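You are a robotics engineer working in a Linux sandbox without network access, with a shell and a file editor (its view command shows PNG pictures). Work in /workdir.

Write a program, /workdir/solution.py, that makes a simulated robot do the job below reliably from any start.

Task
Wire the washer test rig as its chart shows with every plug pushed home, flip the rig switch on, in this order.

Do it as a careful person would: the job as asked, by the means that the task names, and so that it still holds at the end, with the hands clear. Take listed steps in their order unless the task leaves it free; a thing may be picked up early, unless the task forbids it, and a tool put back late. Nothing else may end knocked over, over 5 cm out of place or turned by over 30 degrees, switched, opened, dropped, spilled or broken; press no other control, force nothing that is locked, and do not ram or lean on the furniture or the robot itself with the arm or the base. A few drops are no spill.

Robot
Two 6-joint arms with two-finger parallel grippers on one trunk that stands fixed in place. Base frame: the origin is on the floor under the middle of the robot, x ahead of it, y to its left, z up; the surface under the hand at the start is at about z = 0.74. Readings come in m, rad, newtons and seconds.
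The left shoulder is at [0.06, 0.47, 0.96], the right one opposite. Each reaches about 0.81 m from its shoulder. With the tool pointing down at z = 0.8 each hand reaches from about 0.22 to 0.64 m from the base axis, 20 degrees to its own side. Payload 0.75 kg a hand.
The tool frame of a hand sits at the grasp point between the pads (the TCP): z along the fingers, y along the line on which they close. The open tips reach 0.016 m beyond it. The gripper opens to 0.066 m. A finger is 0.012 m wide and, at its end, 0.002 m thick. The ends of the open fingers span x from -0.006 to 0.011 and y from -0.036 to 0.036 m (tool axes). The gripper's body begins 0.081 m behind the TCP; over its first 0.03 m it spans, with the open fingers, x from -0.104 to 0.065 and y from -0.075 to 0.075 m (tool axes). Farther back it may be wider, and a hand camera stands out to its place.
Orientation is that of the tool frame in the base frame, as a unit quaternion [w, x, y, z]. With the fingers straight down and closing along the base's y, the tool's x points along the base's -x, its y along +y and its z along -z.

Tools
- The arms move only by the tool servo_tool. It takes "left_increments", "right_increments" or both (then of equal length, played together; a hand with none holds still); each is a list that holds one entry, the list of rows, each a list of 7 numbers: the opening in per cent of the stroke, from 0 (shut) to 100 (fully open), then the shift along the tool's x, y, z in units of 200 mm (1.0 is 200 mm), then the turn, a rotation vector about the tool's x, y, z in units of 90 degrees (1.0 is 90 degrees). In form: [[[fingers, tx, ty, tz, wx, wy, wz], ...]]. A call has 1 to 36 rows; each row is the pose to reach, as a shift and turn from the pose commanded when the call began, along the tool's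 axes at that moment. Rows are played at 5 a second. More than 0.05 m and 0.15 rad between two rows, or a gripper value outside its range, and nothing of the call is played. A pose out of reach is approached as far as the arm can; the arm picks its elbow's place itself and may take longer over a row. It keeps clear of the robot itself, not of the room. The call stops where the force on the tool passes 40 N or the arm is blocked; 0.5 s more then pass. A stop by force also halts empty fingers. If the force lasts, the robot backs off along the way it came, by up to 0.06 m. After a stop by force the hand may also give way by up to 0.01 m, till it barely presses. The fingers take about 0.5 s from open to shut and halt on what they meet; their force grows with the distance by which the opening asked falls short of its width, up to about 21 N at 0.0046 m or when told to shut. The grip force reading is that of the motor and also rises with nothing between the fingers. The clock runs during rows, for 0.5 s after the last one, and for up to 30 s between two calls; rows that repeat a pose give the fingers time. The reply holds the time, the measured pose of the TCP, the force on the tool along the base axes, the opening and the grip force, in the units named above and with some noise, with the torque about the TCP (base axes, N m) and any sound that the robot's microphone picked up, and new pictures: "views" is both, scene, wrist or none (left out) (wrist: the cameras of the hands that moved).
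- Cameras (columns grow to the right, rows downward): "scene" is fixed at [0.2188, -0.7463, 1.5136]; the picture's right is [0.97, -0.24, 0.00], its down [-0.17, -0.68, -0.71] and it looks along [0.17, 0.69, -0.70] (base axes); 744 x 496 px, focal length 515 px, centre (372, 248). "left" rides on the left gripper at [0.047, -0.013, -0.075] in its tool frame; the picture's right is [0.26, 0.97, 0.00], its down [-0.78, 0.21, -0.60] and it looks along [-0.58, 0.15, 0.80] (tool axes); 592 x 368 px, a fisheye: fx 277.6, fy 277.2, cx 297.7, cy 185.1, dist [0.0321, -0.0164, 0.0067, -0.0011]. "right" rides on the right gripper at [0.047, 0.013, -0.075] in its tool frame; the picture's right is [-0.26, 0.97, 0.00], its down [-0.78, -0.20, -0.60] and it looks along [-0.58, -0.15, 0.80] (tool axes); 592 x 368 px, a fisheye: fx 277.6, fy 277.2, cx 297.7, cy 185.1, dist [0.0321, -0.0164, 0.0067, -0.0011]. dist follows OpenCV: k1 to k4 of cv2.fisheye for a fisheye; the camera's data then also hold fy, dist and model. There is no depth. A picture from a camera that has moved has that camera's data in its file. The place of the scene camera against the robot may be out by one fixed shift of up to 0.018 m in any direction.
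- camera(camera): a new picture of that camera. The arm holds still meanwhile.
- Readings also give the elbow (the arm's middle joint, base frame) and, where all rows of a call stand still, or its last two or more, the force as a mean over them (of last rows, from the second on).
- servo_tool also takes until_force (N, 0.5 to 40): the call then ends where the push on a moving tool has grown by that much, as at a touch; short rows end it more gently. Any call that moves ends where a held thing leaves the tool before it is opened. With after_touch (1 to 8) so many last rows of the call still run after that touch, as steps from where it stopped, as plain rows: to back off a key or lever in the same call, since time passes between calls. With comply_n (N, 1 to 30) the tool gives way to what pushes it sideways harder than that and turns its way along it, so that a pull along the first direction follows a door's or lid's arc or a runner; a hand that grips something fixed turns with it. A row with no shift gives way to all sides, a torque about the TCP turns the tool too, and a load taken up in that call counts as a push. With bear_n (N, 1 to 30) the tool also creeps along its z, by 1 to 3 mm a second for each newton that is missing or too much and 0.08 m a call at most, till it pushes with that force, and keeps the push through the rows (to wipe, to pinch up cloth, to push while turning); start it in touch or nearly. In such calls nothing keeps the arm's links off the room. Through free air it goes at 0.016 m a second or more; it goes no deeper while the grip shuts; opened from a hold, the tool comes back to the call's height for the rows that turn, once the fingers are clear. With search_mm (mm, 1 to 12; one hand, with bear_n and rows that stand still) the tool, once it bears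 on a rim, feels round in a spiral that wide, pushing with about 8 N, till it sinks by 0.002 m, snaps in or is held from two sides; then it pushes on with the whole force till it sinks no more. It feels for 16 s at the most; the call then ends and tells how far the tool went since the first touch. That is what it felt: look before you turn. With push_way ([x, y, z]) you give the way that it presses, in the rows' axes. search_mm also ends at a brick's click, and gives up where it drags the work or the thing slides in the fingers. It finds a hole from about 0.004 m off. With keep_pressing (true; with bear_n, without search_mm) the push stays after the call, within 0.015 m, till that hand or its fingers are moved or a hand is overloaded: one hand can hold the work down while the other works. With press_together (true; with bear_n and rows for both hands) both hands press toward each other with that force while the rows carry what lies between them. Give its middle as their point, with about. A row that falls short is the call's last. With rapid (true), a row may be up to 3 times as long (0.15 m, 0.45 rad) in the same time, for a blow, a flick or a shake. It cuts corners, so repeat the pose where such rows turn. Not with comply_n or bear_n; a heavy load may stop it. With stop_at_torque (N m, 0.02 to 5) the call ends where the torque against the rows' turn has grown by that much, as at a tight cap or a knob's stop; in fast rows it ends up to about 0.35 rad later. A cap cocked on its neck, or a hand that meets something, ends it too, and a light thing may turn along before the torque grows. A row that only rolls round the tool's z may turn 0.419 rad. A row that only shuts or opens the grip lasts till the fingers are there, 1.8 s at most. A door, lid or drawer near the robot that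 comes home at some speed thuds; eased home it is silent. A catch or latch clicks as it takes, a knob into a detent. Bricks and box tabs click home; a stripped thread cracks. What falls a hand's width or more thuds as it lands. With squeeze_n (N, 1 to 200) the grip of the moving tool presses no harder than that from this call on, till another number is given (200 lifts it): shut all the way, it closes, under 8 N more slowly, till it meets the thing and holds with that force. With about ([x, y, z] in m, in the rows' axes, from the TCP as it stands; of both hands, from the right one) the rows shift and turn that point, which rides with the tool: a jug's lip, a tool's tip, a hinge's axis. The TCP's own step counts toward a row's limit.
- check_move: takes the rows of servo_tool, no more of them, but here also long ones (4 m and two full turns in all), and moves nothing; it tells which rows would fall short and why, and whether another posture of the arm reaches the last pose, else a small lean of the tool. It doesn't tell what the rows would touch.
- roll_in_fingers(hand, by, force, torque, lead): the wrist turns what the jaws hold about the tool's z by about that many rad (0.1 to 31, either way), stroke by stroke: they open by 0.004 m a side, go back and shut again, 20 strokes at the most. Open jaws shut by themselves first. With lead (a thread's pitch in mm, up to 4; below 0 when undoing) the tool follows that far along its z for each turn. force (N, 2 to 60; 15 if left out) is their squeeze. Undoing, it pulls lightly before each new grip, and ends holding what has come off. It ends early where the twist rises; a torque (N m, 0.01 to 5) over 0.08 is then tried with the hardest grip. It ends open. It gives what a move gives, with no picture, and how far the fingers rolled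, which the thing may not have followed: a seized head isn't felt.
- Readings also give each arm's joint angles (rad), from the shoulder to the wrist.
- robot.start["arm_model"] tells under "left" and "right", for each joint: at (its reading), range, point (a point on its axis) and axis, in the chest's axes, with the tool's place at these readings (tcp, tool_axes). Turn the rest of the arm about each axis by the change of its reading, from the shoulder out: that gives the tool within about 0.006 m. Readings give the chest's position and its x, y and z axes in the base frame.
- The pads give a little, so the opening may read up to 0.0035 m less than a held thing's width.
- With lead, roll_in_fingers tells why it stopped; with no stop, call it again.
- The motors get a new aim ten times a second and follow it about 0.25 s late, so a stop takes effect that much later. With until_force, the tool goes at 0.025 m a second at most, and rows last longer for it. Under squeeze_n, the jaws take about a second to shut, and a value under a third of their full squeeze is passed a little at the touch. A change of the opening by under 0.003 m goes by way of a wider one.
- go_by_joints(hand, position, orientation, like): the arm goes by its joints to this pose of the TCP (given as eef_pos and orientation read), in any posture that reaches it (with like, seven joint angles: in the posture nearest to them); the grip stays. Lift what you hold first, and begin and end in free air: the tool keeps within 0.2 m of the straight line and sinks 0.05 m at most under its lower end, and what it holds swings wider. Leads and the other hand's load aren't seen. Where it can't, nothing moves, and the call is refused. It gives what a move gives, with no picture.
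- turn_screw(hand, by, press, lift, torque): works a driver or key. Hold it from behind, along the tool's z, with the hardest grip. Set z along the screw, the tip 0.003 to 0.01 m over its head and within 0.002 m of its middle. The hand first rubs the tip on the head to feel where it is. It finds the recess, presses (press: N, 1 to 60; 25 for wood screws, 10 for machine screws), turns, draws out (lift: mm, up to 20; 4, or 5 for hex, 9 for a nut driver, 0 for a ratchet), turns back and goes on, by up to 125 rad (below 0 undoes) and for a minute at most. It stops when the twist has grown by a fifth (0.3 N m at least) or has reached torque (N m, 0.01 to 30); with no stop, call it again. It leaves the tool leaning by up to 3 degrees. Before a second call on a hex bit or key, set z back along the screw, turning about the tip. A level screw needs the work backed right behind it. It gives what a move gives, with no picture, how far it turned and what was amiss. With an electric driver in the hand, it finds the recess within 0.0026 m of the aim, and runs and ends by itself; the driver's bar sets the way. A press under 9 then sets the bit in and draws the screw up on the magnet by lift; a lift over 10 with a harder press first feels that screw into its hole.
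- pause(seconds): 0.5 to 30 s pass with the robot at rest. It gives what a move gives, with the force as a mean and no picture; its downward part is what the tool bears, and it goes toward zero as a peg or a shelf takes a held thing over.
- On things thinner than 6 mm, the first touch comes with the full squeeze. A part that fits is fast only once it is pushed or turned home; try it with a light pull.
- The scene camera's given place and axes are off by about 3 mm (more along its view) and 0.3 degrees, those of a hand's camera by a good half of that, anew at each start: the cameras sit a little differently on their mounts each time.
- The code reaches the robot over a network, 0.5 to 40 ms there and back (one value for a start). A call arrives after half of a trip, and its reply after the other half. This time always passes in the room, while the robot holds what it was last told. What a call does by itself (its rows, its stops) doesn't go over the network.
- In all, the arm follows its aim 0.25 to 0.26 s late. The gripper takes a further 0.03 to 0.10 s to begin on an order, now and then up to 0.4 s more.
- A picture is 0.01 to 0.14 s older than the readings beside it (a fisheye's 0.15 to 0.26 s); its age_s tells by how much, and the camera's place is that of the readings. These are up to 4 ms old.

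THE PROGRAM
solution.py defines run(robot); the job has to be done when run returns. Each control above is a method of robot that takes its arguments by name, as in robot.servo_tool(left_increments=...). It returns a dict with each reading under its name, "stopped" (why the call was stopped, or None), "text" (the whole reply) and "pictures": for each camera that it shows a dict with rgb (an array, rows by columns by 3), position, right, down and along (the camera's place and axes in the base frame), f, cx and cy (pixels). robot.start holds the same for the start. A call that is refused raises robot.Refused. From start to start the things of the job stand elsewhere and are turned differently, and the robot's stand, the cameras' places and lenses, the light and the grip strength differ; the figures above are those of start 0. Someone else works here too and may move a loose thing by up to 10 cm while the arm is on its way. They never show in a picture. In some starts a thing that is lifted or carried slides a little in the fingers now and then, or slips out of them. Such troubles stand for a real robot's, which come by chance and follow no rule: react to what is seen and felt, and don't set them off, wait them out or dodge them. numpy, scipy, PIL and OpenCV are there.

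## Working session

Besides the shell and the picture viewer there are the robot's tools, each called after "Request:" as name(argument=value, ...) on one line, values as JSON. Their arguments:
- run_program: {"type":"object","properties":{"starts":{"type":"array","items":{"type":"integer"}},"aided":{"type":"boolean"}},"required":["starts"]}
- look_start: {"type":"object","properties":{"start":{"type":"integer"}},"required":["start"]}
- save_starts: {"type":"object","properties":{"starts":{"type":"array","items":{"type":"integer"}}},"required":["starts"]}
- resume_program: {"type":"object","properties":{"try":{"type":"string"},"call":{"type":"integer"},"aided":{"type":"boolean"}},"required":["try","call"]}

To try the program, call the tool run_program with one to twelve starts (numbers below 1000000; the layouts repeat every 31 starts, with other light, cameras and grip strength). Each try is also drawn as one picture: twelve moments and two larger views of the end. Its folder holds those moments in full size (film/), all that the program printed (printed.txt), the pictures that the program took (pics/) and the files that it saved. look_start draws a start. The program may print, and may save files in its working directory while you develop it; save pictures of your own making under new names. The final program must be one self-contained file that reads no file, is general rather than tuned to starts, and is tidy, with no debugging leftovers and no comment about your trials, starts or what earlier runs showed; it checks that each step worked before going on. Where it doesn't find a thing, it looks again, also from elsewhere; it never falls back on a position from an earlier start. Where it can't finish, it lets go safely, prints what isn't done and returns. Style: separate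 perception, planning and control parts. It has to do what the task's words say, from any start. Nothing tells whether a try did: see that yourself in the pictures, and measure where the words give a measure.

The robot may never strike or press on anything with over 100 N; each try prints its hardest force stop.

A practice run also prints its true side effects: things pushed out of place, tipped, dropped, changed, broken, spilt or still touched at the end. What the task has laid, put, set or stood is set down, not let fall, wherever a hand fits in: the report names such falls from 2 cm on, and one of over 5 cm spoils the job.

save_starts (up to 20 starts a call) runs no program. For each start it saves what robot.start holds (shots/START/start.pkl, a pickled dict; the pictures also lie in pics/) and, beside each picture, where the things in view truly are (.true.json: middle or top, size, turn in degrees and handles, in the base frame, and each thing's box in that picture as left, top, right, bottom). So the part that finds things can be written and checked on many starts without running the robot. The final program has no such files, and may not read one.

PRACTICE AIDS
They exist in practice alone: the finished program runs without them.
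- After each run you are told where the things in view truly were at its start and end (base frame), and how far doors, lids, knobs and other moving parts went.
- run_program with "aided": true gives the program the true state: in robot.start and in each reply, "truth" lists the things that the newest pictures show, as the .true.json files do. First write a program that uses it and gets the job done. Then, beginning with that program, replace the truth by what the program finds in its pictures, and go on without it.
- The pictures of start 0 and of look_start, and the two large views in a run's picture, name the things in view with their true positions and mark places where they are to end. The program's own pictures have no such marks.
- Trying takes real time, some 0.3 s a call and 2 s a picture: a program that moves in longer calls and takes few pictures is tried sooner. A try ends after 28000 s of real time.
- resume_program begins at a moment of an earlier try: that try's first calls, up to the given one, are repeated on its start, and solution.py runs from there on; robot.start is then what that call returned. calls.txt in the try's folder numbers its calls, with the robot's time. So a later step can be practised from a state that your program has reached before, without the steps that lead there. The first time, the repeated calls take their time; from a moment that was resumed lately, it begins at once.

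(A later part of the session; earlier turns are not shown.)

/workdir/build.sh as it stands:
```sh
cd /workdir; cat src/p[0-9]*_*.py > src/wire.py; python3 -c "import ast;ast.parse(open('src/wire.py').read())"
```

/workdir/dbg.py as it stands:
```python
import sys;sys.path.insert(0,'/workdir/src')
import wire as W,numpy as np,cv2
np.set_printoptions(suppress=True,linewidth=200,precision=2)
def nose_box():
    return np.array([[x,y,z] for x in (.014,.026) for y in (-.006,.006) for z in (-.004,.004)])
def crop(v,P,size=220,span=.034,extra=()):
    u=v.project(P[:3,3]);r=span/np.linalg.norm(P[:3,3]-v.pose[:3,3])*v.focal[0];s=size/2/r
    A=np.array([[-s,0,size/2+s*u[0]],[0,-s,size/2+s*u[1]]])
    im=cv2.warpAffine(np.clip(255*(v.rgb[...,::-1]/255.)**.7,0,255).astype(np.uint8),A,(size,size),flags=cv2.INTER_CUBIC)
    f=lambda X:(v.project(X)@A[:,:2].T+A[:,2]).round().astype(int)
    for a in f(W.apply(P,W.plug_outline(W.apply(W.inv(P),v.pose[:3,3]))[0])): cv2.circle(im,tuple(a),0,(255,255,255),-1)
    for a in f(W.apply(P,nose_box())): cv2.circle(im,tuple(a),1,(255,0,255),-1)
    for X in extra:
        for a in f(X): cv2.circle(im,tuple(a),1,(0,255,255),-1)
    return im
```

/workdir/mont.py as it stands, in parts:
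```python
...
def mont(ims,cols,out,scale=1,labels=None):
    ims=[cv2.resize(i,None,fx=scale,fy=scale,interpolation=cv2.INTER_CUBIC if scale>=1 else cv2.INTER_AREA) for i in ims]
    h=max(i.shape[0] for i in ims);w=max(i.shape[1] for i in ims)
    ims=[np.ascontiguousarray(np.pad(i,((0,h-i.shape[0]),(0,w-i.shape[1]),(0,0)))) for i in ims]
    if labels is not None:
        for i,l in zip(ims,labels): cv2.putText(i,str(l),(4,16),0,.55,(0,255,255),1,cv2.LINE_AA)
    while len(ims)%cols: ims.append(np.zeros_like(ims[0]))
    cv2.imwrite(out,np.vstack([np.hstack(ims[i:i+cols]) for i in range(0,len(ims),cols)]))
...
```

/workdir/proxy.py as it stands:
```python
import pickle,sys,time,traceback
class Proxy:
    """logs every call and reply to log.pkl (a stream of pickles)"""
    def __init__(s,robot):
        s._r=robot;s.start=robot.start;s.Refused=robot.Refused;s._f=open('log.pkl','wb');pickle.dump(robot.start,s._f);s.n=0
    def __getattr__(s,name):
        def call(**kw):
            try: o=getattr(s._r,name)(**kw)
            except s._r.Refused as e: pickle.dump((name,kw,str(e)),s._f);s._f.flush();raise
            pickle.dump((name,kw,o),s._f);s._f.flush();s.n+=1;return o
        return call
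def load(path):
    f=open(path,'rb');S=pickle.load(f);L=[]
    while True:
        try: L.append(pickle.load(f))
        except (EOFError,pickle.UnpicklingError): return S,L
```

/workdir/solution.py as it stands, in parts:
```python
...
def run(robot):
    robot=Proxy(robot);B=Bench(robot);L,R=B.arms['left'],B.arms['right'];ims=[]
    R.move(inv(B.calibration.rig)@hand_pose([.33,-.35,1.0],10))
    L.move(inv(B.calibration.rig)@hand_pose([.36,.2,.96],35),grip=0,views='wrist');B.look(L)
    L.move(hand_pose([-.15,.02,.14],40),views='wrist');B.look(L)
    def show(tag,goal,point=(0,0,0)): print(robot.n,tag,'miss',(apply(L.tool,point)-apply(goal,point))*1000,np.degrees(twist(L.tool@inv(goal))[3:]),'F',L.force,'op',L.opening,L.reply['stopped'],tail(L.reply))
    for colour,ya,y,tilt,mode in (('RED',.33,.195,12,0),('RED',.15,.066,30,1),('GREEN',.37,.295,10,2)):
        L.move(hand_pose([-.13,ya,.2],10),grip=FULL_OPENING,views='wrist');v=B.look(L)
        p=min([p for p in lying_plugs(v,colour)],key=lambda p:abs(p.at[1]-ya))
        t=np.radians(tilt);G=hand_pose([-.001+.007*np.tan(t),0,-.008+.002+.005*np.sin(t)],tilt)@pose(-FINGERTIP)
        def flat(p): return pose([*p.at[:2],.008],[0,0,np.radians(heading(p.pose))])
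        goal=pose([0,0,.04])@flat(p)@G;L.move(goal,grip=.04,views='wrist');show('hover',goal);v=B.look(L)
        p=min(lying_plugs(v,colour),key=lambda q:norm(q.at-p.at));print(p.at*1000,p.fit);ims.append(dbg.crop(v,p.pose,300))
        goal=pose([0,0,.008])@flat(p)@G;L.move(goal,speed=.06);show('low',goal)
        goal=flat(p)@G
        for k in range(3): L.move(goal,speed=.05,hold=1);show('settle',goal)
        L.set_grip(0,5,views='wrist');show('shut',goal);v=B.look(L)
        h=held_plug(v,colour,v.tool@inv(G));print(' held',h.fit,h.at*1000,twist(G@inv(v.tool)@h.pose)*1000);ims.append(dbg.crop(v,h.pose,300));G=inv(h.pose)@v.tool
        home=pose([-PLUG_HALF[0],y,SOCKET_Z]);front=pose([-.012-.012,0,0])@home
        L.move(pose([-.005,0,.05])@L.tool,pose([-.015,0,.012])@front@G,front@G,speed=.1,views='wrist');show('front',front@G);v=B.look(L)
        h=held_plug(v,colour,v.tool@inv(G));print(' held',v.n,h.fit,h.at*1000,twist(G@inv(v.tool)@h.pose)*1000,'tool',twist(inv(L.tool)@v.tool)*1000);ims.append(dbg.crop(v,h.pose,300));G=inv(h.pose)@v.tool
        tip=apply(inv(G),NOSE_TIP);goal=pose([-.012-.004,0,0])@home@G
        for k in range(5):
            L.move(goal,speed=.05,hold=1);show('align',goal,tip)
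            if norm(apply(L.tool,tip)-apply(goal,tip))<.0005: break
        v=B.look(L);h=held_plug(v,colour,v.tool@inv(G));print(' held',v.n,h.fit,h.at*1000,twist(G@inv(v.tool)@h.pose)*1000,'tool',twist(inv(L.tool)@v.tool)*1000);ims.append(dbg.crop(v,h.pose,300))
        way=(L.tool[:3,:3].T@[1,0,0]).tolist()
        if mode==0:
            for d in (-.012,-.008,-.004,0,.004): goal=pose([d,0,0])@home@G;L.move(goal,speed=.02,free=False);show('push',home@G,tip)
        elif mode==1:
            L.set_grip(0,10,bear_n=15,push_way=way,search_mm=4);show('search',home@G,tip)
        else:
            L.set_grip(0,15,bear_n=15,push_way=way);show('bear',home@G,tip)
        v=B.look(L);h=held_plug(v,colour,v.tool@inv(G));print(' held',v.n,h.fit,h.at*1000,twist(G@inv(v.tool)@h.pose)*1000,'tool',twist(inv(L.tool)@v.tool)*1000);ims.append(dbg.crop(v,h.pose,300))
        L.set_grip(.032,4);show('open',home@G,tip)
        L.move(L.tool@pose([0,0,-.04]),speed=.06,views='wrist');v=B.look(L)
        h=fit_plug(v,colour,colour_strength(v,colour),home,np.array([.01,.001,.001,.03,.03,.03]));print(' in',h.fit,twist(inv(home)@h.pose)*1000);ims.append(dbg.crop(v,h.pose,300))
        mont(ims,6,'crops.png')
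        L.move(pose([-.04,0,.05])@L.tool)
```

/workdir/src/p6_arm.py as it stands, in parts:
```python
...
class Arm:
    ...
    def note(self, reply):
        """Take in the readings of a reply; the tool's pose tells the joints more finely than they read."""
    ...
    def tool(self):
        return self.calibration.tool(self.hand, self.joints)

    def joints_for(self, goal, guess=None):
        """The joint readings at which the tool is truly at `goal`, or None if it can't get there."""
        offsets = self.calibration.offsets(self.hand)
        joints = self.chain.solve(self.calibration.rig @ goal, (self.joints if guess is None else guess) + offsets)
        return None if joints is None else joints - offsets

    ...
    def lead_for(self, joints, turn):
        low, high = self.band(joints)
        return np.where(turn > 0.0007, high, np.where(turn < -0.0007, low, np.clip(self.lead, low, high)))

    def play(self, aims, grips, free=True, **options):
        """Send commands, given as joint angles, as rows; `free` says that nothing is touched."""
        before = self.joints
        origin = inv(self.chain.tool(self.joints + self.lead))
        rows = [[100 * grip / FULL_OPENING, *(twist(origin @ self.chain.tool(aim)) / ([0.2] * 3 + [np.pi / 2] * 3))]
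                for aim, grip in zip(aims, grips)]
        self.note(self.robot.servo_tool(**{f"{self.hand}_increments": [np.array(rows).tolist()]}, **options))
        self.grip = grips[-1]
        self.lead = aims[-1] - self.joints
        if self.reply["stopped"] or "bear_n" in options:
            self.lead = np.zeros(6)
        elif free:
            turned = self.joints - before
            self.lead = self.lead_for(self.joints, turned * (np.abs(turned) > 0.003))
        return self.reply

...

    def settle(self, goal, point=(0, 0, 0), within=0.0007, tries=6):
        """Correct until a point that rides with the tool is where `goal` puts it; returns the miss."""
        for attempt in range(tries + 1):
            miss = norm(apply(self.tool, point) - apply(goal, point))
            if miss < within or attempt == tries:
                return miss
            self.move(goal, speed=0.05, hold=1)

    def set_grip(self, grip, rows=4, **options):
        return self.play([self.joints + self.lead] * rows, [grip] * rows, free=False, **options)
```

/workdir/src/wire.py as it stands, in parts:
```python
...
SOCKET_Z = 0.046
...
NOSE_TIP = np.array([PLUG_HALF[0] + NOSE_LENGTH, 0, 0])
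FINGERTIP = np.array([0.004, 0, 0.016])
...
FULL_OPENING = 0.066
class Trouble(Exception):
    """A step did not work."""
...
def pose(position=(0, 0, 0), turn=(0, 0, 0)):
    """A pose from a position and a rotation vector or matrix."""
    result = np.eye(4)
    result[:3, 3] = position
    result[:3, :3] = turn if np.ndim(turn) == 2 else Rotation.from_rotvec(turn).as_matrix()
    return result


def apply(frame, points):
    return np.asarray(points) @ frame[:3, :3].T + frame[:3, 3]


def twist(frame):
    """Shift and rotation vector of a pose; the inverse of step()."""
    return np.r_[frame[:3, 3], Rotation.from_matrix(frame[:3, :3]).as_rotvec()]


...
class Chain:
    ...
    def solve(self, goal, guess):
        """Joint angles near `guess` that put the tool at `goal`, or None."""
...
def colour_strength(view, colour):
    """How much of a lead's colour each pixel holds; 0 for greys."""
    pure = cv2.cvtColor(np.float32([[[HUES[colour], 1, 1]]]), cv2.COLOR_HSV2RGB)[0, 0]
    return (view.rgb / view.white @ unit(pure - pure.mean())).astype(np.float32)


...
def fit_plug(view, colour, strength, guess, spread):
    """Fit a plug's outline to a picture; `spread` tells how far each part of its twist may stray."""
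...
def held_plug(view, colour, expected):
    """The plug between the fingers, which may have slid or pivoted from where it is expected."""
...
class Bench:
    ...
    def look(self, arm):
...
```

Request:
run_program(starts=[2])

```text
start 2: the program ran to its end; ended at 114 s after 61 calls; force stops 0; side effects: none; picture: runs/007_start2/film.png
truly, at the start (base frame, m): blue lead middle [0.286, 0.291, 0.723]; blue plug middle [0.418, 0.099, 0.748], turned -90.0 degrees; blue plug middle [0.406, 0.498, 0.748], turned -84.0 degrees; green lead middle [0.368, 0.272, 0.743]; green plug middle [0.483, 0.139, 0.748], turned -84.0 degrees; green plug middle [0.45, 0.428, 0.748], turned -84.0 degrees; red lead middle [0.395, 0.287, 0.743]; red plug middle [0.473, 0.206, 0.748], turned -84.0 degrees; red plug middle [0.454, 0.384, 0.748], turned -84.0 degrees; yellow lead middle [0.384, -0.216, 0.743]; yellow plug middle [0.428, -0.111, 0.748], turned -75.0 degrees; yellow plug middle [0.474, -0.285, 0.748], turned -75.0 degrees; orange lead middle [0.314, -0.2, 0.743]; orange plug middle [0.395, -0.044, 0.748], turned -83.0 degrees; orange plug middle [0.429, -0.332, 0.748], turned -83.0 degrees; purple lead middle [0.307, -0.189, 0.743]
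truly, at the end (base frame, m): blue lead middle [0.286, 0.291, 0.723]; blue plug middle [0.418, 0.099, 0.748], turned -91.0 degrees; blue plug middle [0.406, 0.498, 0.748], turned -84.0 degrees; green lead middle [0.389, 0.247, 0.743]; green plug middle [0.483, 0.139, 0.748], turned -78.0 degrees; green plug middle [0.509, 0.345, 0.753], turned -109.0 degrees; red lead middle [0.444, 0.177, 0.763]; red plug middle [0.512, 0.115, 0.757], turned -71.0 degrees; red plug middle [0.525, 0.245, 0.786], turned -91.0 degrees; yellow lead middle [0.384, -0.216, 0.743]; yellow plug middle [0.428, -0.111, 0.748], turned -75.0 degrees; yellow plug middle [0.474, -0.285, 0.748], turned -75.0 degrees; orange lead middle [0.314, -0.2, 0.743]; orange plug middle [0.395, -0.044, 0.748], turned -83.0 degrees; orange plug middle [0.429, -0.332, 0.748], turned -83.0 degrees; purple lead middle [0.307, -0.189, 0.743]
l [-0.23 -0.15 -0.2   0.7  -0.07  0.81]
35 align miss [ -0.71   5.11 -20.59] [1.07 1.53 0.38] F [-7.3  7.5  1.8] op 0.0187 None 
36 align miss [-0.69  1.15 -2.84] [0.12 0.1  0.19] F [ 7.4 -8.2 -5.1] op 0.0187 None 
37 align miss [ 0.24 -0.71  0.87] [ 0.12  0.04 -0.12] F [ 0.1  0.4 -5.6] op 0.0187 None 
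38 align miss [-0.64  0.67 -0.68] [ 0.12 -0.17 -0.07] F [ 8.5 -9.4 -3.6] op 0.0187 None 
39 align miss [-0.77 -0.92 -0.41] [-0.32  0.05 -0.01] F [-4.9  3.8  2. ] op 0.0187 None 
 held 8 0.8266666666666667 [-30.59  64.78  46.16] [-0.    0.28  0.13 -2.66  5.58 -2.91] tool [-0.23 -0.44 -0.1   0.47  0.35  0.55]
41 search miss [-11.67  -3.48  -5.52] [ 0.73  2.17 -1.05] F [-12.4  -2.5   0.4] op 0.0187 None 1.0]]
 held 7 0.7333333333333333 [-26.62  62.42  41.55] [  -0.82   -0.21    0.01  -15.46 -139.24   17.79] tool [ 0.07 -0.3  -0.01  1.08  0.63  0.11]
43 open miss [ 1.71  8.49 -2.52] [0.66 1.52 0.05] F [-1.9  3.  -0.8] op 0.0321 None 
 in 0.11842105263157894 [-2.43  0.06 -0.02  0.65  0.28  0.61]
47 hover miss [0.65 0.5  0.42] [-0.35 -0.14 -0.09] F [ 1.7 -0.9  4.9] op 0.0398 None 
[-89.38 377.31   7.13] 0.9605263157894737
48 low miss [-1.26 -1.18  0.39] [0.24 0.36 0.4 ] F [0.1 0.1 3.4] op 0.0398 None 
49 settle miss [ 1.58  0.5  -0.  ] [ 0.09 -0.33 -0.18] F [ 0.7 -1.2  4.7] op 0.0398 None 
50 settle miss [-1.59  0.17 -0.41] [-0.02  0.28  0.01] F [ 5.1 -0.3 -7.1] op 0.0398 None 
51 settle miss [ 0.2  -0.25  0.52] [-0.01 -0.24 -0.07] F [ 0.9 -0.1 -4.6] op 0.0398 None 
52 shut miss [1.25 0.28 1.29] [ 0.11 -0.47  0.08] F [0.9 0.1 0.6] op 0.0185 None 
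 held 0.8552631578947368 [-88.12 377.69   7.96] [ 0.17  0.15 -0.58  3.06 12.61 -1.49]
53 front miss [2.85 0.55 1.46] [ 0.09 -0.31  0.06] F [-8.8  2.1  0.8] op 0.0185 None 
 held 2 0.6973684210526315 [-34.92 295.49  46.64] [ 0.42  0.24 -0.32  0.88 -5.58 -4.91] tool [ 0.27 -0.32  0.42 -0.92  1.34  0.82]
54 align miss [ 1.51  2.35 -0.06] [-0.3  -0.3  -0.28] F [-8.9  1.3  2.3] op 0.0185 None 
55 align miss [-0.26  0.01 -0.26] [0.42 0.31 0.21] F [-8.8  2.9  1.4] op 0.0185 None 
 held 3 0.75 [-30.78 294.15  45.93] [-0.21 -0.54  0.11  3.26  1.71  1.77] tool [ 0.32 -0.11  0.11 -0.41  0.98  0.44]
57 bear miss [-11.03  -2.88  -6.42] [0.92 2.72 0.05] F [-17.4   2.8   7.2] op 0.0185 None 1.0]]
 held 3 0.7763157894736842 [-26.39 291.84  41.36] [-0.47 -0.27  0.48 -2.53 -8.05  1.44] tool [ 0.72 -0.02 -0.05  0.06  0.8   0.66]
59 open miss [-3.25 -2.7  -4.24] [0.38 0.92 0.14] F [-4.9  0.9  0.4] op 0.0318 None 
 in 0.0 [0. 0. 0. 0. 0. 0.]
```

```bash
cd /workdir; head -48 runs/007_start2/printed.txt | cut -c1-200; python3 - <<'E'
import sys;sys.path.insert(0,'/workdir')
from proxy import load
S,L=load('/workdir/runs/007_start2/log.pkl')
for k in (20,21,40,56): print(k+1,L[k][2]['text'].replace('\n',' | ')[-900:],[x for x in L[k][2] if 'eft' not in x and 'ight' not in x],'\n')
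E
```

```text
5 hover miss [ 0.75  1.56 -0.55] [ 0.25 -0.15  0.28] F [1.2 0.1 2.5] op 0.0398 None 
[-86.12 334.25   7.54] 0.9605263157894737
6 low miss [-0.21  0.09  2.31] [0.02 0.33 0.03] F [ 1.6 -0.8  3.6] op 0.0398 None 
7 settle miss [ 0.59 -1.66 -0.18] [-0.01 -0.09 -0.17] F [1.9 0.  3.5] op 0.0398 None 
8 settle miss [-1.64  0.65 -0.94] [-0.26  0.11  0.06] F [ 7.4 -2.  -4.8] op 0.0397 None 
9 settle miss [ 0.56 -0.23  0.44] [ 0.19 -0.19  0.09] F [-5.5  2.6  2.3] op 0.0398 None 
10 shut miss [ 0.59 -0.76  0.6 ] [ 0.18 -0.06 -0.37] F [-5.8  1.1  1.9] op 0.0189 None 
 held 0.8947368421052632 [-85.53 334.37   9.36] [ 0.09  0.83  0.77  3.23 -9.27 24.76]
11 front miss [ 1.4  -0.11 -1.66] [ 0.14 -0.26 -0.06] F [-8.4  4.4  1.8] op 0.0189 None 
 held 9 0.8421052631578947 [-36.41 194.87  43.22] [ 0.95 -0.45 -0.45  5.56 -7.1   0.61] tool [ 0.27 -0.18  0.32  3.6   1.97  0.63]
12 align miss [0.7  2.34 0.56] [-0.41 -0.11 -0.33] F [-9.   4.8  1.6] op 0.0189 None 
13 align miss [-0.2   1.23  0.53] [0.37 0.03 0.2 ] F [-8.3  5.8  0.6] op 0.0189 None 
14 align miss [ 0.15 -0.48 -0.76] [ 0.15  0.23 -0.26] F [-8.1  3.6  2.6] op 0.0189 None 
15 align miss [0.07 0.88 0.78] [-0.16  0.01  0.16] F [ 9.  -5.7 -4.1] op 0.0189 None 
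16 align miss [-0.54 -0.7   0.79] [-0.05 -0.12  0.26] F [-8.2  5.   1.3] op 0.0189 None 
 held 8 0.868421052631579 [-30.78 194.14  45.87] [-0.22  0.41 -0.44  4.98  4.33 -1.01] tool [-0.02 -0.26  0.07  3.02  0.91  0.48]
18 push miss [-11.68   0.16  -1.25] [ 0.   -0.22  0.04] F [-8.2  4.7  1.6] op 0.0189 None 
19 push miss [-8.77 -0.15 -1.18] [-0.01  0.04  0.01] F [-12.1   5.6   3.1] op 0.0189 None 1.0]]
20 push miss [-5.62 -0.07 -0.97] [0.01 0.16 0.06] F [-13.4   5.3   4. ] op 0.0189 None 1.0]]
21 push miss [-4.01 -0.02 -1.04] [0.12 0.56 0.17] F [-18.9   7.9   7.2] op 0.0189 None 1.0]]
22 push miss [-0.77 -0.08 -0.76] [0.43 1.   0.12] F [-17.9   7.2   7.4] op 0.0189 None 1.0]]
 held 3 0.868421052631579 [-14.95 194.56  45.04] [  0.    -0.07  -0.6    1.02 -32.9   -1.94] tool [ 0.14 -0.17  0.18  1.09  0.46  0.11]
24 open miss [ 1.06 -0.5  -0.91] [0.23 0.6  0.26] F [-11.    2.1   6.9] op 0.0319 None 1.0]]
 in 0.9605263157894737 [-0.94 -0.51 -0.96  4.22 -8.82  4.97]
28 hover miss [ 0.21 -0.36  1.47] [0.03 0.25 0.09] F [-7.9  9.5  1.3] op 0.04 None 
[-63.18 141.13   7.49] 0.868421052631579
29 low miss [0.55 1.   1.65] [0.09 0.02 0.31] F [ 1.5 -1.   2.5] op 0.04 None 
30 settle miss [-0.62  0.8  -1.37] [ 0.32  0.07 -0.01] F [-0.5  0.6  2.5] op 0.04 None 
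31 settle miss [-0.39  0.03 -1.42] [-0.35 -0.17 -0.58] F [ 3.8 -3.2 -4.6] op 0.04 None 
32 settle miss [ 0.94 -0.59 -0.09] [-0.13  0.21  0.32] F [-8.8  8.5  2.5] op 0.04 None 
33 shut miss [ 1.54 -0.45  0.12] [-0.01  0.09  0.22] F [-6.2  7.2  2.8] op 0.019 None 
 held 0.8933333333333333 [-61.87 141.05   8.59] [  0.28   0.67   0.62  -0.74 -21.12 -17.72]
34 front miss [ 0.21 -0.38  1.17] [ 0.32 -0.16  0.25] F [-5.8  7.3  3.3] op 0.0187 None 
 held 8 0.7866666666666666 [-38.22  64.37  47.86] [-0.52 -1.    0.22 -4.86 -2.56 -0.43] tool [-0.23 -0.15 -0.2   0.7  -0.07  0.81]
35 align miss [ -0.71   5.11 -20.59] [1.07 1.53 0.38] F [-7.3  7.5  1.8] op 0.0187 None 
36 align miss [-0.69  1.15 -2.84] [0.12 0.1  0.19] F [ 7.4 -8.2 -5.1] op 0.0187 None 
37 align miss [ 0.24 -0.71  0.87] [ 0.12  0.04 -0.12] F [ 0.1  0.4 -5.6] op 0.0187 None 
38 align miss [-0.64  0.67 -0.68] [ 0.12 -0.17 -0.07] F [ 8.5 -9.4 -3.6] op 0.0187 None 
39 align miss [-0.77 -0.92 -0.41] [-0.32  0.05 -0.01] F [-4.9  3.8  2. ] op 0.0187 None 
 held 8 0.8266666666666667 [-30.59  64.78  46.16] [-0.    0.28  0.13 -2.66  5.58 -2.91] tool [-0.23 -0.44 -0.1   0.47  0.35  0.55]
41 search miss [-11.67  -3.48  -5.52] [ 0.73  2.17 -1.05] F [-12.4  -2.5   0.4] op 0.0187 None 1.0]]
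 held 7 0.7333333333333333 [-26.62  62.42  41.55] [  -0.82   -0.21    0.01  -15.46 -139.24   17.79] tool [ 0.07 -0.3  -0.01  1.08  0.63  0.11]
43 open miss [ 1.71  8.49 -2.52] [0.66 1.52 0.05] F [-1.9  3.  -0.8] op 0.0321 None 
 in 0.11842105263157894 [-2.43  0.06 -0.02  0.65  0.28  0.61]
47 hover miss [0.65 0.5  0.42] [-0.35 -0.14 -0.09] F [ 1.7 -0.9  4.9] op 0.0398 None 
[-89.38 377.31   7.13] 0.9605263157894737
48 low miss [-1.26 -1.18  0.39] [0.24 0.36 0.4 ] F [0.1 0.1 3.4] op 0.0398 None 
49 settle miss [ 1.58  0.5  -0.  ] [ 0.09 -0.33 -0.18] F [ 0.7 -1.2  4.7] op 0.0398 None 
21 : 36.3 | left_eef_pos: [0.5193, 0.2405, 0.7971] | left_orientation: [0.111, 0.045, 0.993, -0.005] | left_force: [-18.9, 7.9, 7.2] | left_mean force: [-18.73, 7.73, 7.36] | left_ft_torque: [0.01, -0.25, 0.02] | left_opening: 0.0189 | left_grip_force: 33.6 | left_joint angles: [0.497, 0.642, 0.0, 1.541, -0.127, 0.759, 0.49] | left_elbow: [0.2602, 0.3606, 1.1658] | right_eef_pos: [0.3287, -0.3501, 0.9987] | right_orientation: [0.086, 0.001, 0.996, 0.007] | right_force: [1.8, 1.0, -0.5] | right_mean force: [1.77, 0.9, -0.04] | right_ft_torque: [0.04, 0.0, 0.01] | right_opening: 0.066 | right_grip_force: 0.0 | right_joint angles: [0.464, -0.295, 0.0, 2.098, -0.07, 1.178, 0.487] | right_elbow: [0.0337, -0.4835, 1.2626] | left joints allow a turn about the tool's z of: [3.491, -2.443] | chest position: [-0.0004, 0.0, 0.96] | chest axes: [[1.0, 0.0, 0.0003], [0.0, 1.0, 0.0], [-0.0003, 0.0, 1.0]] ['stopped', 'text', 't', 'chest position', 'chest axes', 'pictures'] 

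22 7.6 | left_eef_pos: [0.5227, 0.2404, 0.7975] | left_orientation: [0.107, 0.045, 0.993, -0.002] | left_force: [-17.9, 7.2, 7.4] | left_mean force: [-19.02, 7.02, 7.29] | left_ft_torque: [-0.03, -0.02, 0.09] | left_opening: 0.0189 | left_grip_force: 33.9 | left_joint angles: [0.494, 0.654, 0.0, 1.515, -0.126, 0.782, 0.483] | left_elbow: [0.2622, 0.3613, 1.1662] | right_eef_pos: [0.3287, -0.3501, 0.9988] | right_orientation: [0.086, 0.001, 0.996, 0.007] | right_force: [1.6, 1.6, -0.3] | right_mean force: [1.73, 1.25, -0.11] | right_ft_torque: [0.0, 0.04, 0.01] | right_opening: 0.066 | right_grip_force: 0.0 | right_joint angles: [0.464, -0.295, 0.0, 2.098, -0.07, 1.178, 0.487] | right_elbow: [0.0337, -0.4835, 1.2626] | left joints allow a turn about the tool's z of: [3.491, -2.443] | chest position: [-0.0004, 0.0, 0.96] | chest axes: [[1.0, 0.0, 0.0003], [0.0, 1.0, 0.0], [-0.0003, 0.0, 1.0]] ['stopped', 'text', 't', 'chest position', 'chest axes', 'pictures'] 

41 242, 0.041, 0.97, 0.003] | left_force: [-12.4, -2.5, 0.4] | left_mean force: [-16.57, 5.36, 1.97] | left_ft_torque: [0.36, 0.21, 0.09] | left_opening: 0.0187 | left_grip_force: 33.2 | left_joint angles: [0.798, 0.78, 0.0, 1.353, -0.52, 0.714, 1.061] | left_elbow: [0.2375, 0.2879, 1.1284] | right_eef_pos: [0.3282, -0.3503, 0.9999] | right_orientation: [0.089, 0.001, 0.996, 0.008] | right_force: [0.5, 0.0, -0.1] | right_mean force: [0.84, 0.56, -0.19] | right_ft_torque: [-0.05, -0.02, 0.01] | right_opening: 0.066 | right_grip_force: 0.1 | right_joint angles: [0.464, -0.298, 0.0, 2.098, -0.072, 1.178, 0.487] | right_elbow: [0.0306, -0.482, 1.2644] | left joints allow a turn about the tool's z of: [4.014, -1.92] | the left tool went since the first touch: [0.0016, -0.0003, -0.0058] | chest position: [-0.0004, 0.0, 0.96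] | chest axes: [[1.0, 0.0, 0.0004], [0.0, 1.0, 0.0], [-0.0004, 0.0, 1.0]] ['stopped', 'text', 't', 'chest position', 'chest axes', 'pictures'] 

57 t: 108.6 | left_eef_pos: [0.5131, 0.3384, 0.794] | left_orientation: [0.086, 0.031, 0.996, 0.008] | left_force: [-17.4, 2.8, 7.2] | left_mean force: [-22.54, 4.41, 7.69] | left_ft_torque: [0.13, 0.42, -0.01] | left_opening: 0.0185 | left_grip_force: 33.1 | left_joint angles: [0.309, 0.559, 0.0, 1.705, -0.098, 0.719, 0.314] | left_elbow: [0.2584, 0.4079, 1.1815] | right_eef_pos: [0.3282, -0.3503, 1.0003] | right_orientation: [0.09, 0.0, 0.996, 0.008] | right_force: [0.6, 0.3, -1.2] | right_mean force: [0.4, 0.24, -0.17] | right_ft_torque: [0.0, -0.01, -0.02] | right_opening: 0.066 | right_grip_force: 0.0 | right_joint angles: [0.464, -0.3, 0.0, 2.098, -0.072, 1.178, 0.487] | right_elbow: [0.0321, -0.4834, 1.2654] | left joints allow a turn about the tool's z of: [3.316, -2.618] | chest position: [-0.0005, 0.0, 0.96] | chest axes: [[1.0, 0.0, 0.0005], [0.0, 1.0, 0.0], [-0.0005, 0.0, 1.0]] ['stopped', 'text', 't', 'chest position', 'chest axes', 'pictures'] 
```

View /workdir/runs/007_start2/crops.png

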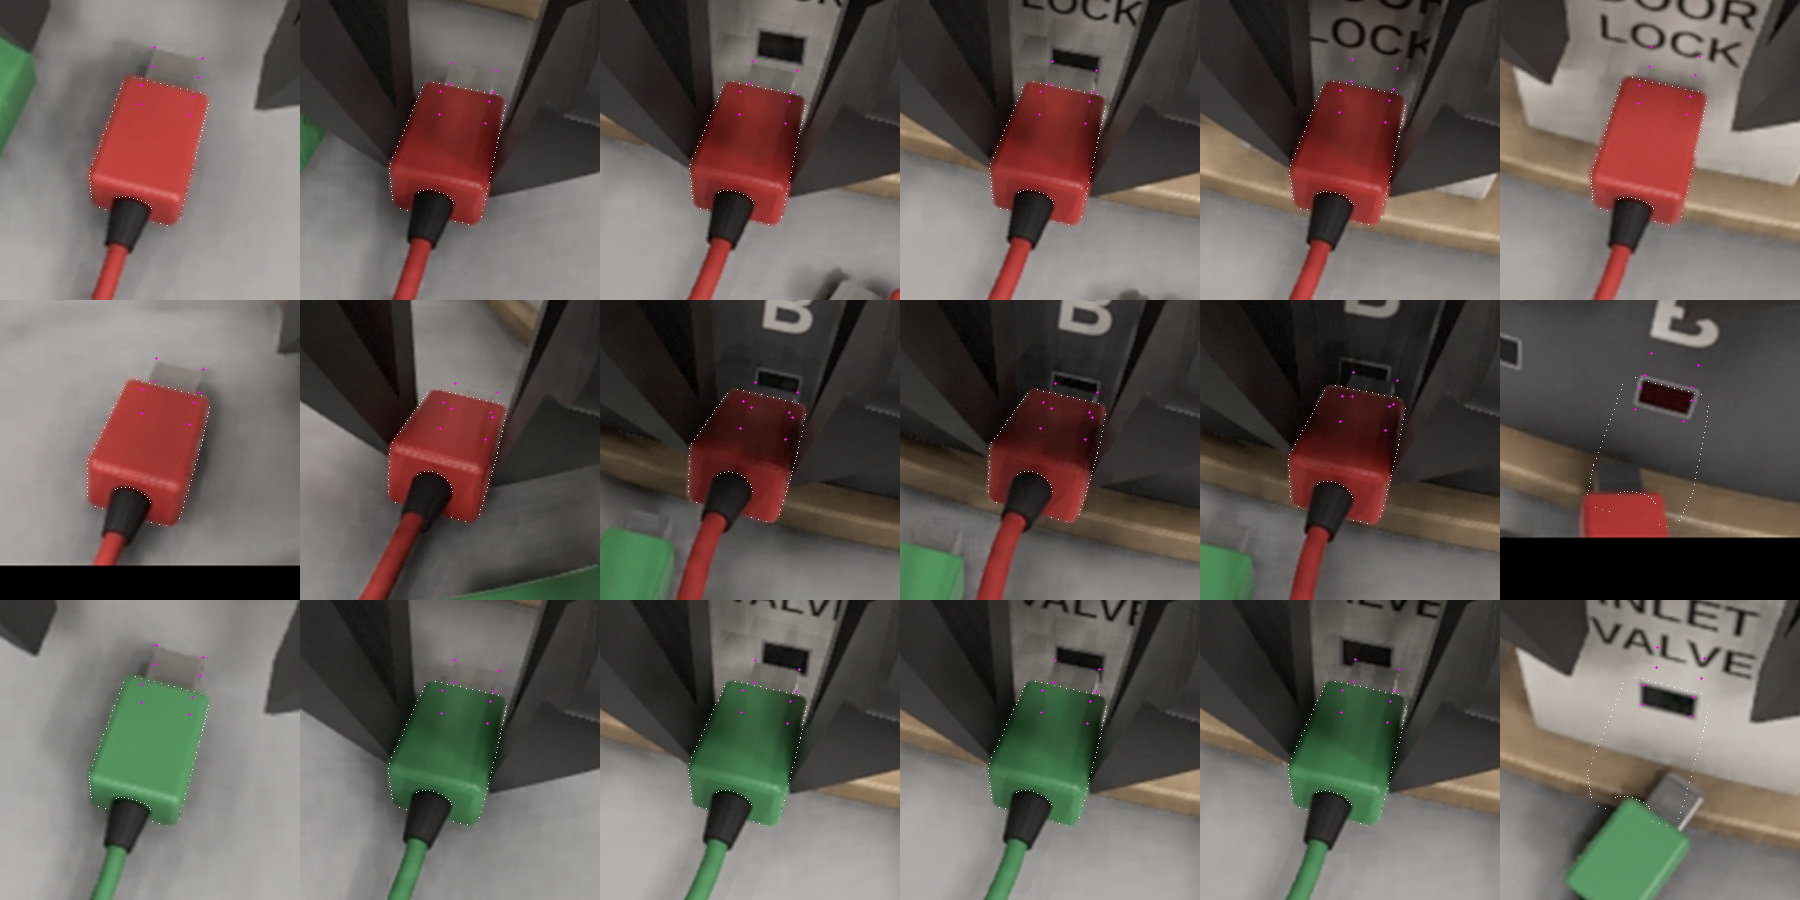

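```bash
cd /workdir; python3 - <<'E'
s=open('src/p6_arm.py').read()
a=s.index("    def play(");b=s.index("    def settle(")
s=s[:a]+'''    def play(self, aims, grip, **options):
        """Send commands, given as joint angles, as the rows of one call."""
        origin = inv(self.chain.tool(self.joints + self.lead))
        rows = [[100 * grip / FULL_OPENING, *(twist(origin @ self.chain.tool(aim)) / ([0.2] * 3 + [np.pi / 2] * 3))]
                for aim in aims]
        self.note(self.robot.servo_tool(**{f"{self.hand}_increments": [np.array(rows).tolist()]}, **options))
        self.grip = grip
        self.lead = np.zeros(6) if self.reply["stopped"] else aims[-1] - self.joints
        return self.reply

    def move(self, *goals, grip=None, speed=0.15, hold=2, free=True, **options):
        """Go through poses, evenly in the joints, at `speed` (m/s); `free` says that nothing is touched."""
        grip = self.grip if grip is None else grip
        target, aims = self.joints, []
        for goal in goals:
            start, target = target, self.joints_for(goal, target)
            if target is None:
                raise Trouble(f"the {self.hand} arm can't reach a pose")
            change = twist(inv(self.chain.tool(start)) @ self.chain.tool(target))
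            count = max(norm(change[:3]) * 5 / speed, norm(change[3:]) / 0.1, np.abs(target - start).max() / 0.15)
            ends = [joints + self.lead_for(joints, target - start) for joints in (start, target)]
            aims += list(np.linspace(*ends, int(count) + 2)[1:])
        aims += aims[-1:] * hold
        while len(aims) > self.MAX_ROWS:
            if self.play(aims[:self.MAX_ROWS - 6], grip)["stopped"]:
                return self.reply
            aims = aims[self.MAX_ROWS - 6:]
        if not self.play(aims, grip, **options)["stopped"] and free:
            turned = self.joints - start
            self.lead = self.lead_for(self.joints, turned * (np.abs(turned) > 0.003))
        return self.reply

'''+s[b:]
s=s.replace("return self.play([self.joints + self.lead] * rows, [grip] * rows, free=False, **options)","return self.play([self.joints + self.lead] * rows, grip, **options)")
open('src/p6_arm.py','w').write(s)
s=open('solution.py').read()
a=s.index("        tip=apply(inv(G),NOSE_TIP)");
s=s[:a]+'''        tip=apply(inv(G),NOSE_TIP)
        def nose(): return (apply(L.tool,tip)-[0,y,SOCKET_Z])*1000
        for dy,dz in mode:
            off=pose([0,dy/1000,dz/1000]);L.move(pose([-.012-.007,0,0])@off@home@G,speed=.05,hold=1)
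            for k in range(3):
                L.move(pose([-.012-.003+.001*k,0,0])@off@home@G,speed=.05,hold=1)
            line=f'try {dy} {dz}: {nose()}'
            for d in (.001,.003):
                L.move(pose([-.012+d,0,0])@off@home@G,speed=.02,hold=1,free=False);line+=f' {nose()} F{L.force[0]:.0f}'
            print(line)
        L.move(pose([-.012-.007,0,0])@home@G,speed=.05,hold=2,views='wrist')
        v=B.look(L);h=held_plug(v,colour,v.tool@inv(G));print(' held',v.n,h.fit,h.at*1000,twist(G@inv(v.tool)@h.pose)*1000,'tool',twist(inv(L.tool)@v.tool)*1000);ims.append(dbg.crop(v,h.pose,300));G=inv(h.pose)@v.tool;tip=apply(inv(G),NOSE_TIP)
        for d in (-.016,-.014,-.012,-.010,-.008,-.006): L.move(pose([d,0,0])@home@G,speed=.02,hold=1,free=False);print(' in',nose(),L.force)
        for k in range(14):
            aim=L.joints+L.lead;T=L.chain.tool(aim);aim2=L.chain.solve(pose([.002,0,0])@T,aim)
            o=L.play([(aim+aim2)/2,aim2,aim2,aim2],0);print(' push',nose(),L.force,o['stopped'],[x for x in o['text'].split('\\n') if not x.startswith(('left','right','t:','chest'))])
            if L.force[0]<-30: break
        v=B.look(L);h=held_plug(v,colour,v.tool@inv(G));print(' held',v.n,h.fit,h.at*1000,twist(G@inv(v.tool)@h.pose)*1000,'tool',twist(inv(L.tool)@v.tool)*1000);ims.append(dbg.crop(v,h.pose,300))
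        L.lead_=L.lead;L.play([L.joints]*3,0);print(' relax',nose(),L.force)
        L.set_grip(.032,4);show('open',home@G,tip)
        L.move(L.tool@pose([0,0,-.04]),speed=.06,views='wrist');v=B.look(L)
        h=fit_plug(v,colour,colour_strength(v,colour),home,np.array([.01,.001,.001,.03,.03,.03]));print(' in',h.fit,twist(inv(home)@h.pose)*1000);ims.append(dbg.crop(v,h.pose,300))
        mont(ims,6,'crops.png')
        L.move(pose([-.04,0,.05])@L.tool)
'''
s=s.replace("(('RED',.33,.195,12,0),('RED',.15,.066,30,1),('GREEN',.37,.295,10,2))","(('RED',.33,.195,12,[(a,0) for a in (-1,1,-2,2,-3,3)]+[(0,a) for a in (-1,1,-2,2,-3,3)]),('RED',.15,.066,30,[(a,0) for a in (-1.5,1.5,-2.5,2.5)]+[(0,a) for a in (-1.5,1.5,-2.5,2.5)]))")
s=s.replace("for k in range(3): L.move(goal,speed=.05,hold=1);show('settle',goal)","L.move(goal,speed=.05,hold=1);L.settle(goal,FINGERTIP,.0012,3)")
open('solution.py','w').write(s)
E
sh build.sh
```

```text
(no output)
```

Request:
run_program(starts=[2])

```text
start 2: the program ran to its end; ended at 208 s after 187 calls; force stops 1, the hardest at 40 N; side effects: none; picture: runs/008_start2/film.png
truly, at the start (base frame, m): blue lead middle [0.286, 0.291, 0.723]; blue plug middle [0.418, 0.099, 0.748], turned -90.0 degrees; blue plug middle [0.406, 0.498, 0.748], turned -84.0 degrees; green lead middle [0.368, 0.272, 0.743]; green plug middle [0.483, 0.139, 0.748], turned -84.0 degrees; green plug middle [0.45, 0.428, 0.748], turned -84.0 degrees; red lead middle [0.395, 0.287, 0.743]; red plug middle [0.473, 0.206, 0.748], turned -84.0 degrees; red plug middle [0.454, 0.384, 0.748], turned -84.0 degrees; yellow lead middle [0.384, -0.216, 0.743]; yellow plug middle [0.428, -0.111, 0.748], turned -75.0 degrees; yellow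 plug middle [0.474, -0.285, 0.748], turned -75.0 degrees; orange lead middle [0.314, -0.2, 0.743]; orange plug middle [0.395, -0.044, 0.748], turned -83.0 degrees; orange plug middle [0.429, -0.332, 0.748], turned -83.0 degrees; purple lead middle [0.307, -0.189, 0.743]
truly, at the end (base frame, m): blue lead middle [0.286, 0.291, 0.723]; blue plug middle [0.418, 0.099, 0.748], turned -90.0 degrees; blue plug middle [0.406, 0.498, 0.748], turned -84.0 degrees; green lead middle [0.368, 0.272, 0.743]; green plug middle [0.483, 0.139, 0.748], turned -83.0 degrees; green plug middle [0.45, 0.428, 0.748], turned -84.0 degrees; red lead middle [0.449, 0.18, 0.773]; red plug middle [0.526, 0.116, 0.786], turned -90.0 degrees; red plug middle [0.526, 0.245, 0.786], turned -90.0 degrees; yellow lead middle [0.384, -0.216, 0.743]; yellow plug middle [0.428, -0.111, 0.748], turned -75.0 degrees; yellow plug middle [0.474, -0.285, 0.748], turned -75.0 degrees; orange lead middle [0.314, -0.2, 0.743]; orange plug middle [0.395, -0.044, 0.748], turned -83.0 degrees; orange plug middle [0.429, -0.332, 0.748], turned -83.0 degrees; purple lead middle [0.307, -0.189, 0.743]
2.5 0: [-1.1  -2.57 -0.13] [-0.98 -2.85 -0.42] F-10 [-1.01 -3.03 -0.86] F-11
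try 2.5 0: [-1.31  2.08 -0.51] [-0.02  0.54  0.26] F-5 [ 1.16  0.25 -0.75] F-9
try 0 -1.5: [-0.83 -0.33 -1.88] [ 0.9  -0.6  -0.79] F-7 [ 2.51 -0.28 -0.98] F-10
try 0 1.5: [-1.26 -0.11  1.26] [ 0.53  0.21 -0.04] F-7 [ 1.96 -0.03  0.05] F-10
try 0 -2.5: [ 0.31  0.12 -1.75] [-0.47 -0.87 -3.42] F-0 [-0.53 -1.53 -3.5 ] F-13
try 0 2.5: [-0.74 -0.02  1.92] [-0.26  0.15  1.93] F-7 [0.56 0.03 0.67] F-8
 held 8 0.76 [-33.32  65.96  44.71] [ 0.1   0.2  -0.59 -8.69 25.64  9.87] tool [-0.22 -0.26  0.07  0.92  0.56 -0.2 ]
 in [-3.8  -0.18  0.42] [ 7.1 -7.9 -5.1]
 in [-2.21  0.61  0.58] [-6.4  6.2  2.6]
 in [0.32 0.01 0.73] [-6.7  7.1  2.6]
 in [ 1.62 -0.34 -0.03] [-10.6   8.1   3.6]
 in [ 2.71 -0.3  -0.1 ] [-12.1   9.7   3.8]
 in [ 5.28 -0.11 -0.05] [-10.4   9.9   4.6]
 push [ 5.89 -0.22  0.14] [-12.5  11.1   5. ] None []
 push [ 6.55 -0.31 -0.19] [-15.2  12.1   4.9] None []
 push [ 7.27 -0.3   0.02] [-17.4  14.1   5.7] None []
 push [ 8.16 -0.27 -0.24] [-20.3  14.1   8. ] None []
 push [10.17 -0.47 -0.  ] [-17.2  10.7   8.3] None []
 push [12.38 -0.34 -0.29] [-22.5  16.4  10. ] None ['heard: snap']
 push [12.28 -0.3  -0.4 ] [-24.1  16.6   9.2] None []
 push [12.48 -0.37 -0.69] [-29.1  19.4  12.8] None []
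 push [12.16 -0.49 -0.79] [-2.6  3.1  3.5] stopped in row 3 (left hand): the force on the tool passed its limit at 40 N (the readings are from after the stop); the commanded pose is now the measured one ['stops so far: 1, the hardest at 40 N', 'stopped in row 3 (left hand): the force on the tool passed its limit at 40 N (the readings are from after the stop); the commanded pose is now the measured one']
 push [12.14 -0.48 -0.73] [-7.5  5.   3.1] None ['stops so far: 1, the hardest at 40 N']
 push [12.16 -0.52 -0.8 ] [-12.6  10.2   5.2] None ['stops so far: 1, the hardest at 40 N']
 push [12.03 -0.46 -0.72] [-16.7  12.8   2.1] None ['stops so far: 1, the hardest at 40 N']
 push [12.44 -0.37 -1.01] [-22.6  16.2   5.9] None ['stops so far: 1, the hardest at 40 N']
 push [12.44 -0.29 -1.03] [-26.5  18.3   7.4] None ['stops so far: 1, the hardest at 40 N']
 held 6 0.8 [-14.03  64.91  46.53] [ -0.31  -0.23   0.2   -6.79 -18.99   9.49] tool [-0.04 -0.19 -0.42  0.55  0.59 -0.06]
 relax [12.33 -0.55 -1.17] [-5.5  1.8  4.4]
185 open miss [ 0.61 -0.5  -0.95] [1.1  2.37 0.5 ] F [ 0.  -0.3  1.4] op 0.0315 None tops so far: 1, the hardest at 40 N
 in 0.9868421052631579 [ 0.15 -0.74  0.33 -1.99  9.59  2.94]
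```

```bash
cd /workdir; cat runs/008_start2/printed.txt | cut -c1-170 | head -52
```

```text
5 hover miss [ 0.25  0.56 -0.66] [ 0.09  0.19 -0.21] F [ 1.1 -0.7  4.4] op 0.04 None 
[-86.15 334.29   7.53] 0.9605263157894737
6 low miss [-0.1  -0.11  1.66] [-0.22  0.2   0.03] F [ 1.5 -1.   3.6] op 0.04 None 
10 shut miss [ 1.18 -1.45  1.09] [ 0.29 -0.39  0.03] F [-0.1  0.   0. ] op 0.0188 None 
 held 0.9078947368421053 [-85.21 333.76   9.63] [-0.21  0.9   0.55 -0.8  17.71  1.23]
11 front miss [ 0.49  0.12 -2.96] [ 0.13 -0.18 -0.26] F [-7.6  3.8  1.2] op 0.0188 None 
 held 8 0.7763157894736842 [-37.03 195.05  41.92] [ 0.76 -0.41 -0.46  5.95 -8.57  3.33] tool [ 0.11 -0.17  0.19  1.97  1.02  0.6 ]
try -1 0: [-1.15 -0.56 -0.18] [ 0.43 -0.58 -0.34] F-8 [ 1.74 -0.13 -0.42] F-11
try 1 0: [-1.16  1.12 -0.27] [-0.36  2.36 -0.35] F-6 [ 1.72  0.91 -0.24] F-9
try -2 0: [-1.28 -1.99  0.15] [-0.14 -2.71 -0.82] F-14 [-0.25 -2.75 -1.11] F-12
try 2 0: [-0.8   1.44  0.05] [-0.32  1.91  0.32] F-9 [-0.17  2.31 -0.5 ] F-12
try -3 0: [-1.57 -3.25 -0.32] [-0.05 -2.86 -0.71] F-7 [-0.12 -3.74 -2.03] F-13
try 3 0: [-0.39  2.47  0.64] [-0.25  3.1  -1.68] F-10 [-0.    3.15 -1.84] F-15
try 0 -1: [ 0.19 -0.15  1.29] [ 0.57  1.25 -0.72] F-9 [ 1.93  0.1  -1.46] F-8
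try 0 1: [-1.21 -0.15  0.41] [0.68 0.3  1.02] F-9 [ 2.25  0.19 -0.64] F-11
try 0 -2: [-1.33 -0.22 -2.81] [ 0.53 -0.24 -1.69] F-9 [ 3.64  0.2  -1.22] F-1
try 0 2: [-1.67  0.58  1.74] [0.75 0.67 1.36] F-8 [ 2.29  0.82 -0.02] F-11
try 0 -3: [-0.21  0.86 -2.61] [ 0.28 -0.16 -2.71] F-8 [ 0.9  -0.52 -2.89] F-14
try 0 3: [-1.16 -0.46  2.28] [-0.03  0.13  2.74] F-6 [1.19 0.   1.88] F-10
 held 10 0.7763157894736842 [-33.   195.02  44.75] [-0.27 -0.11 -0.19  0.91  6.84  0.03] tool [-0.01 -0.03  0.23  0.83  0.48 -0.66]
 in [-2.99 -1.05  1.66] [-7.1  6.3  0.9]
 in [-1.45 -0.15  1.87] [-9.   5.2  1.7]
 in [-0.1  -1.02  1.33] [-8.7  5.9  1.4]
 in [ 1.55 -0.06 -0.13] [-10.5   4.9   1.9]
 in [ 2.55  0.21 -0.09] [-9.6  4.4  4. ]
 in [ 3.42  0.18 -0.11] [-11.9   5.9   4.2]
 push [ 6.04  0.12 -0.23] [-13.3   6.8   3.2] None []
 push [ 6.72 -0.06 -0.15] [-16.    7.4   3.7] None []
 push [ 7.87  0.01 -0.24] [-20.2   8.9   7.2] None []
 push [ 9.48  0.05 -0.26] [-19.7   9.5   7.1] None []
 push [11.84 -0.23 -0.33] [-19.7   9.5   6.1] None ['heard: snap']
 push [12.22 -0.02 -0.32] [-21.    9.2   6.7] None []
 push [12.4  -0.03 -0.55] [-26.3  10.6   8.9] None []
 push [12.62 -0.23 -1.25] [-27.   12.    9.8] None []
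 push [12.96 -0.12 -1.87] [-30.4  12.9  10.5] None []
 held 3 0.8552631578947368 [-13.29 194.36  45.58] [ -0.07  -0.22   0.3   -0.89 -22.11   3.09] tool [ 0.22 -0.08 -0.11  0.72  0.13 -0.26]
 relax [12.61 -0.26 -1.45] [-2.1  1.9  4.9]
102 open miss [ 0.5  -0.63 -1.44] [0.08 2.15 0.31] F [-1.5  0.3 -0.2] op 0.0318 None 
 in 0.9473684210526315 [ 0.72 -0.54 -0.78 11.15  1.32 10.26]
106 hover miss [-0.41  0.09  1.71] [-0.27  0.11  0.18] F [-6.9  9.   1.6] op 0.04 None 
[-63.36 140.46   7.51] 0.8552631578947368
107 low miss [-0.37  0.3   0.46] [ 0.29 -0.17  0.01] F [ 1.  -1.5  3.1] op 0.04 None 
112 shut miss [-1.77  0.77  0.36] [ 0.18  0.27 -0.11] F [ 7.4 -7.7 -0.1] op 0.019 None 
 held 0.8933333333333333 [-65.68 141.04   8.35] [ -0.21   0.56   0.25  11.86  10.29 -20.15]
113 front miss [-0.45  0.04  1.98] [0.26 0.01 0.34] F [-6.   5.4  2.1] op 0.0189 None 
 held 6 0.84 [-38.45  64.71  48.91] [ 0.1  -1.01  0.57  1.27  3.72 -2.83] tool [-0.11 -0.26 -0.23  0.42  0.39  0.66]
try -1.5 0: [-1.12 -2.65 -0.43] [-0.8  -3.04 -1.  ] F-8 [-0.7  -2.63 -1.35] F-10
try 1.5 0: [-0.78  1.06  0.01] [-0.12  0.99 -1.26] F-7 [ 1.69 -0.02 -1.03] F-5
try -2.5 0: [-1.1  -2.57 -0.13] [-0.98 -2.85 -0.42] F-10 [-1.01 -3.03 -0.86] F-11
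try 2.5 0: [-1.31  2.08 -0.51] [-0.02  0.54  0.26] F-5 [ 1.16  0.25 -0.75] F-9
try 0 -1.5: [-0.83 -0.33 -1.88] [ 0.9  -0.6  -0.79] F-7 [ 2.51 -0.28 -0.98] F-10
try 0 1.5: [-1.26 -0.11  1.26] [ 0.53  0.21 -0.04] F-7 [ 1.96 -0.03  0.05] F-10
```

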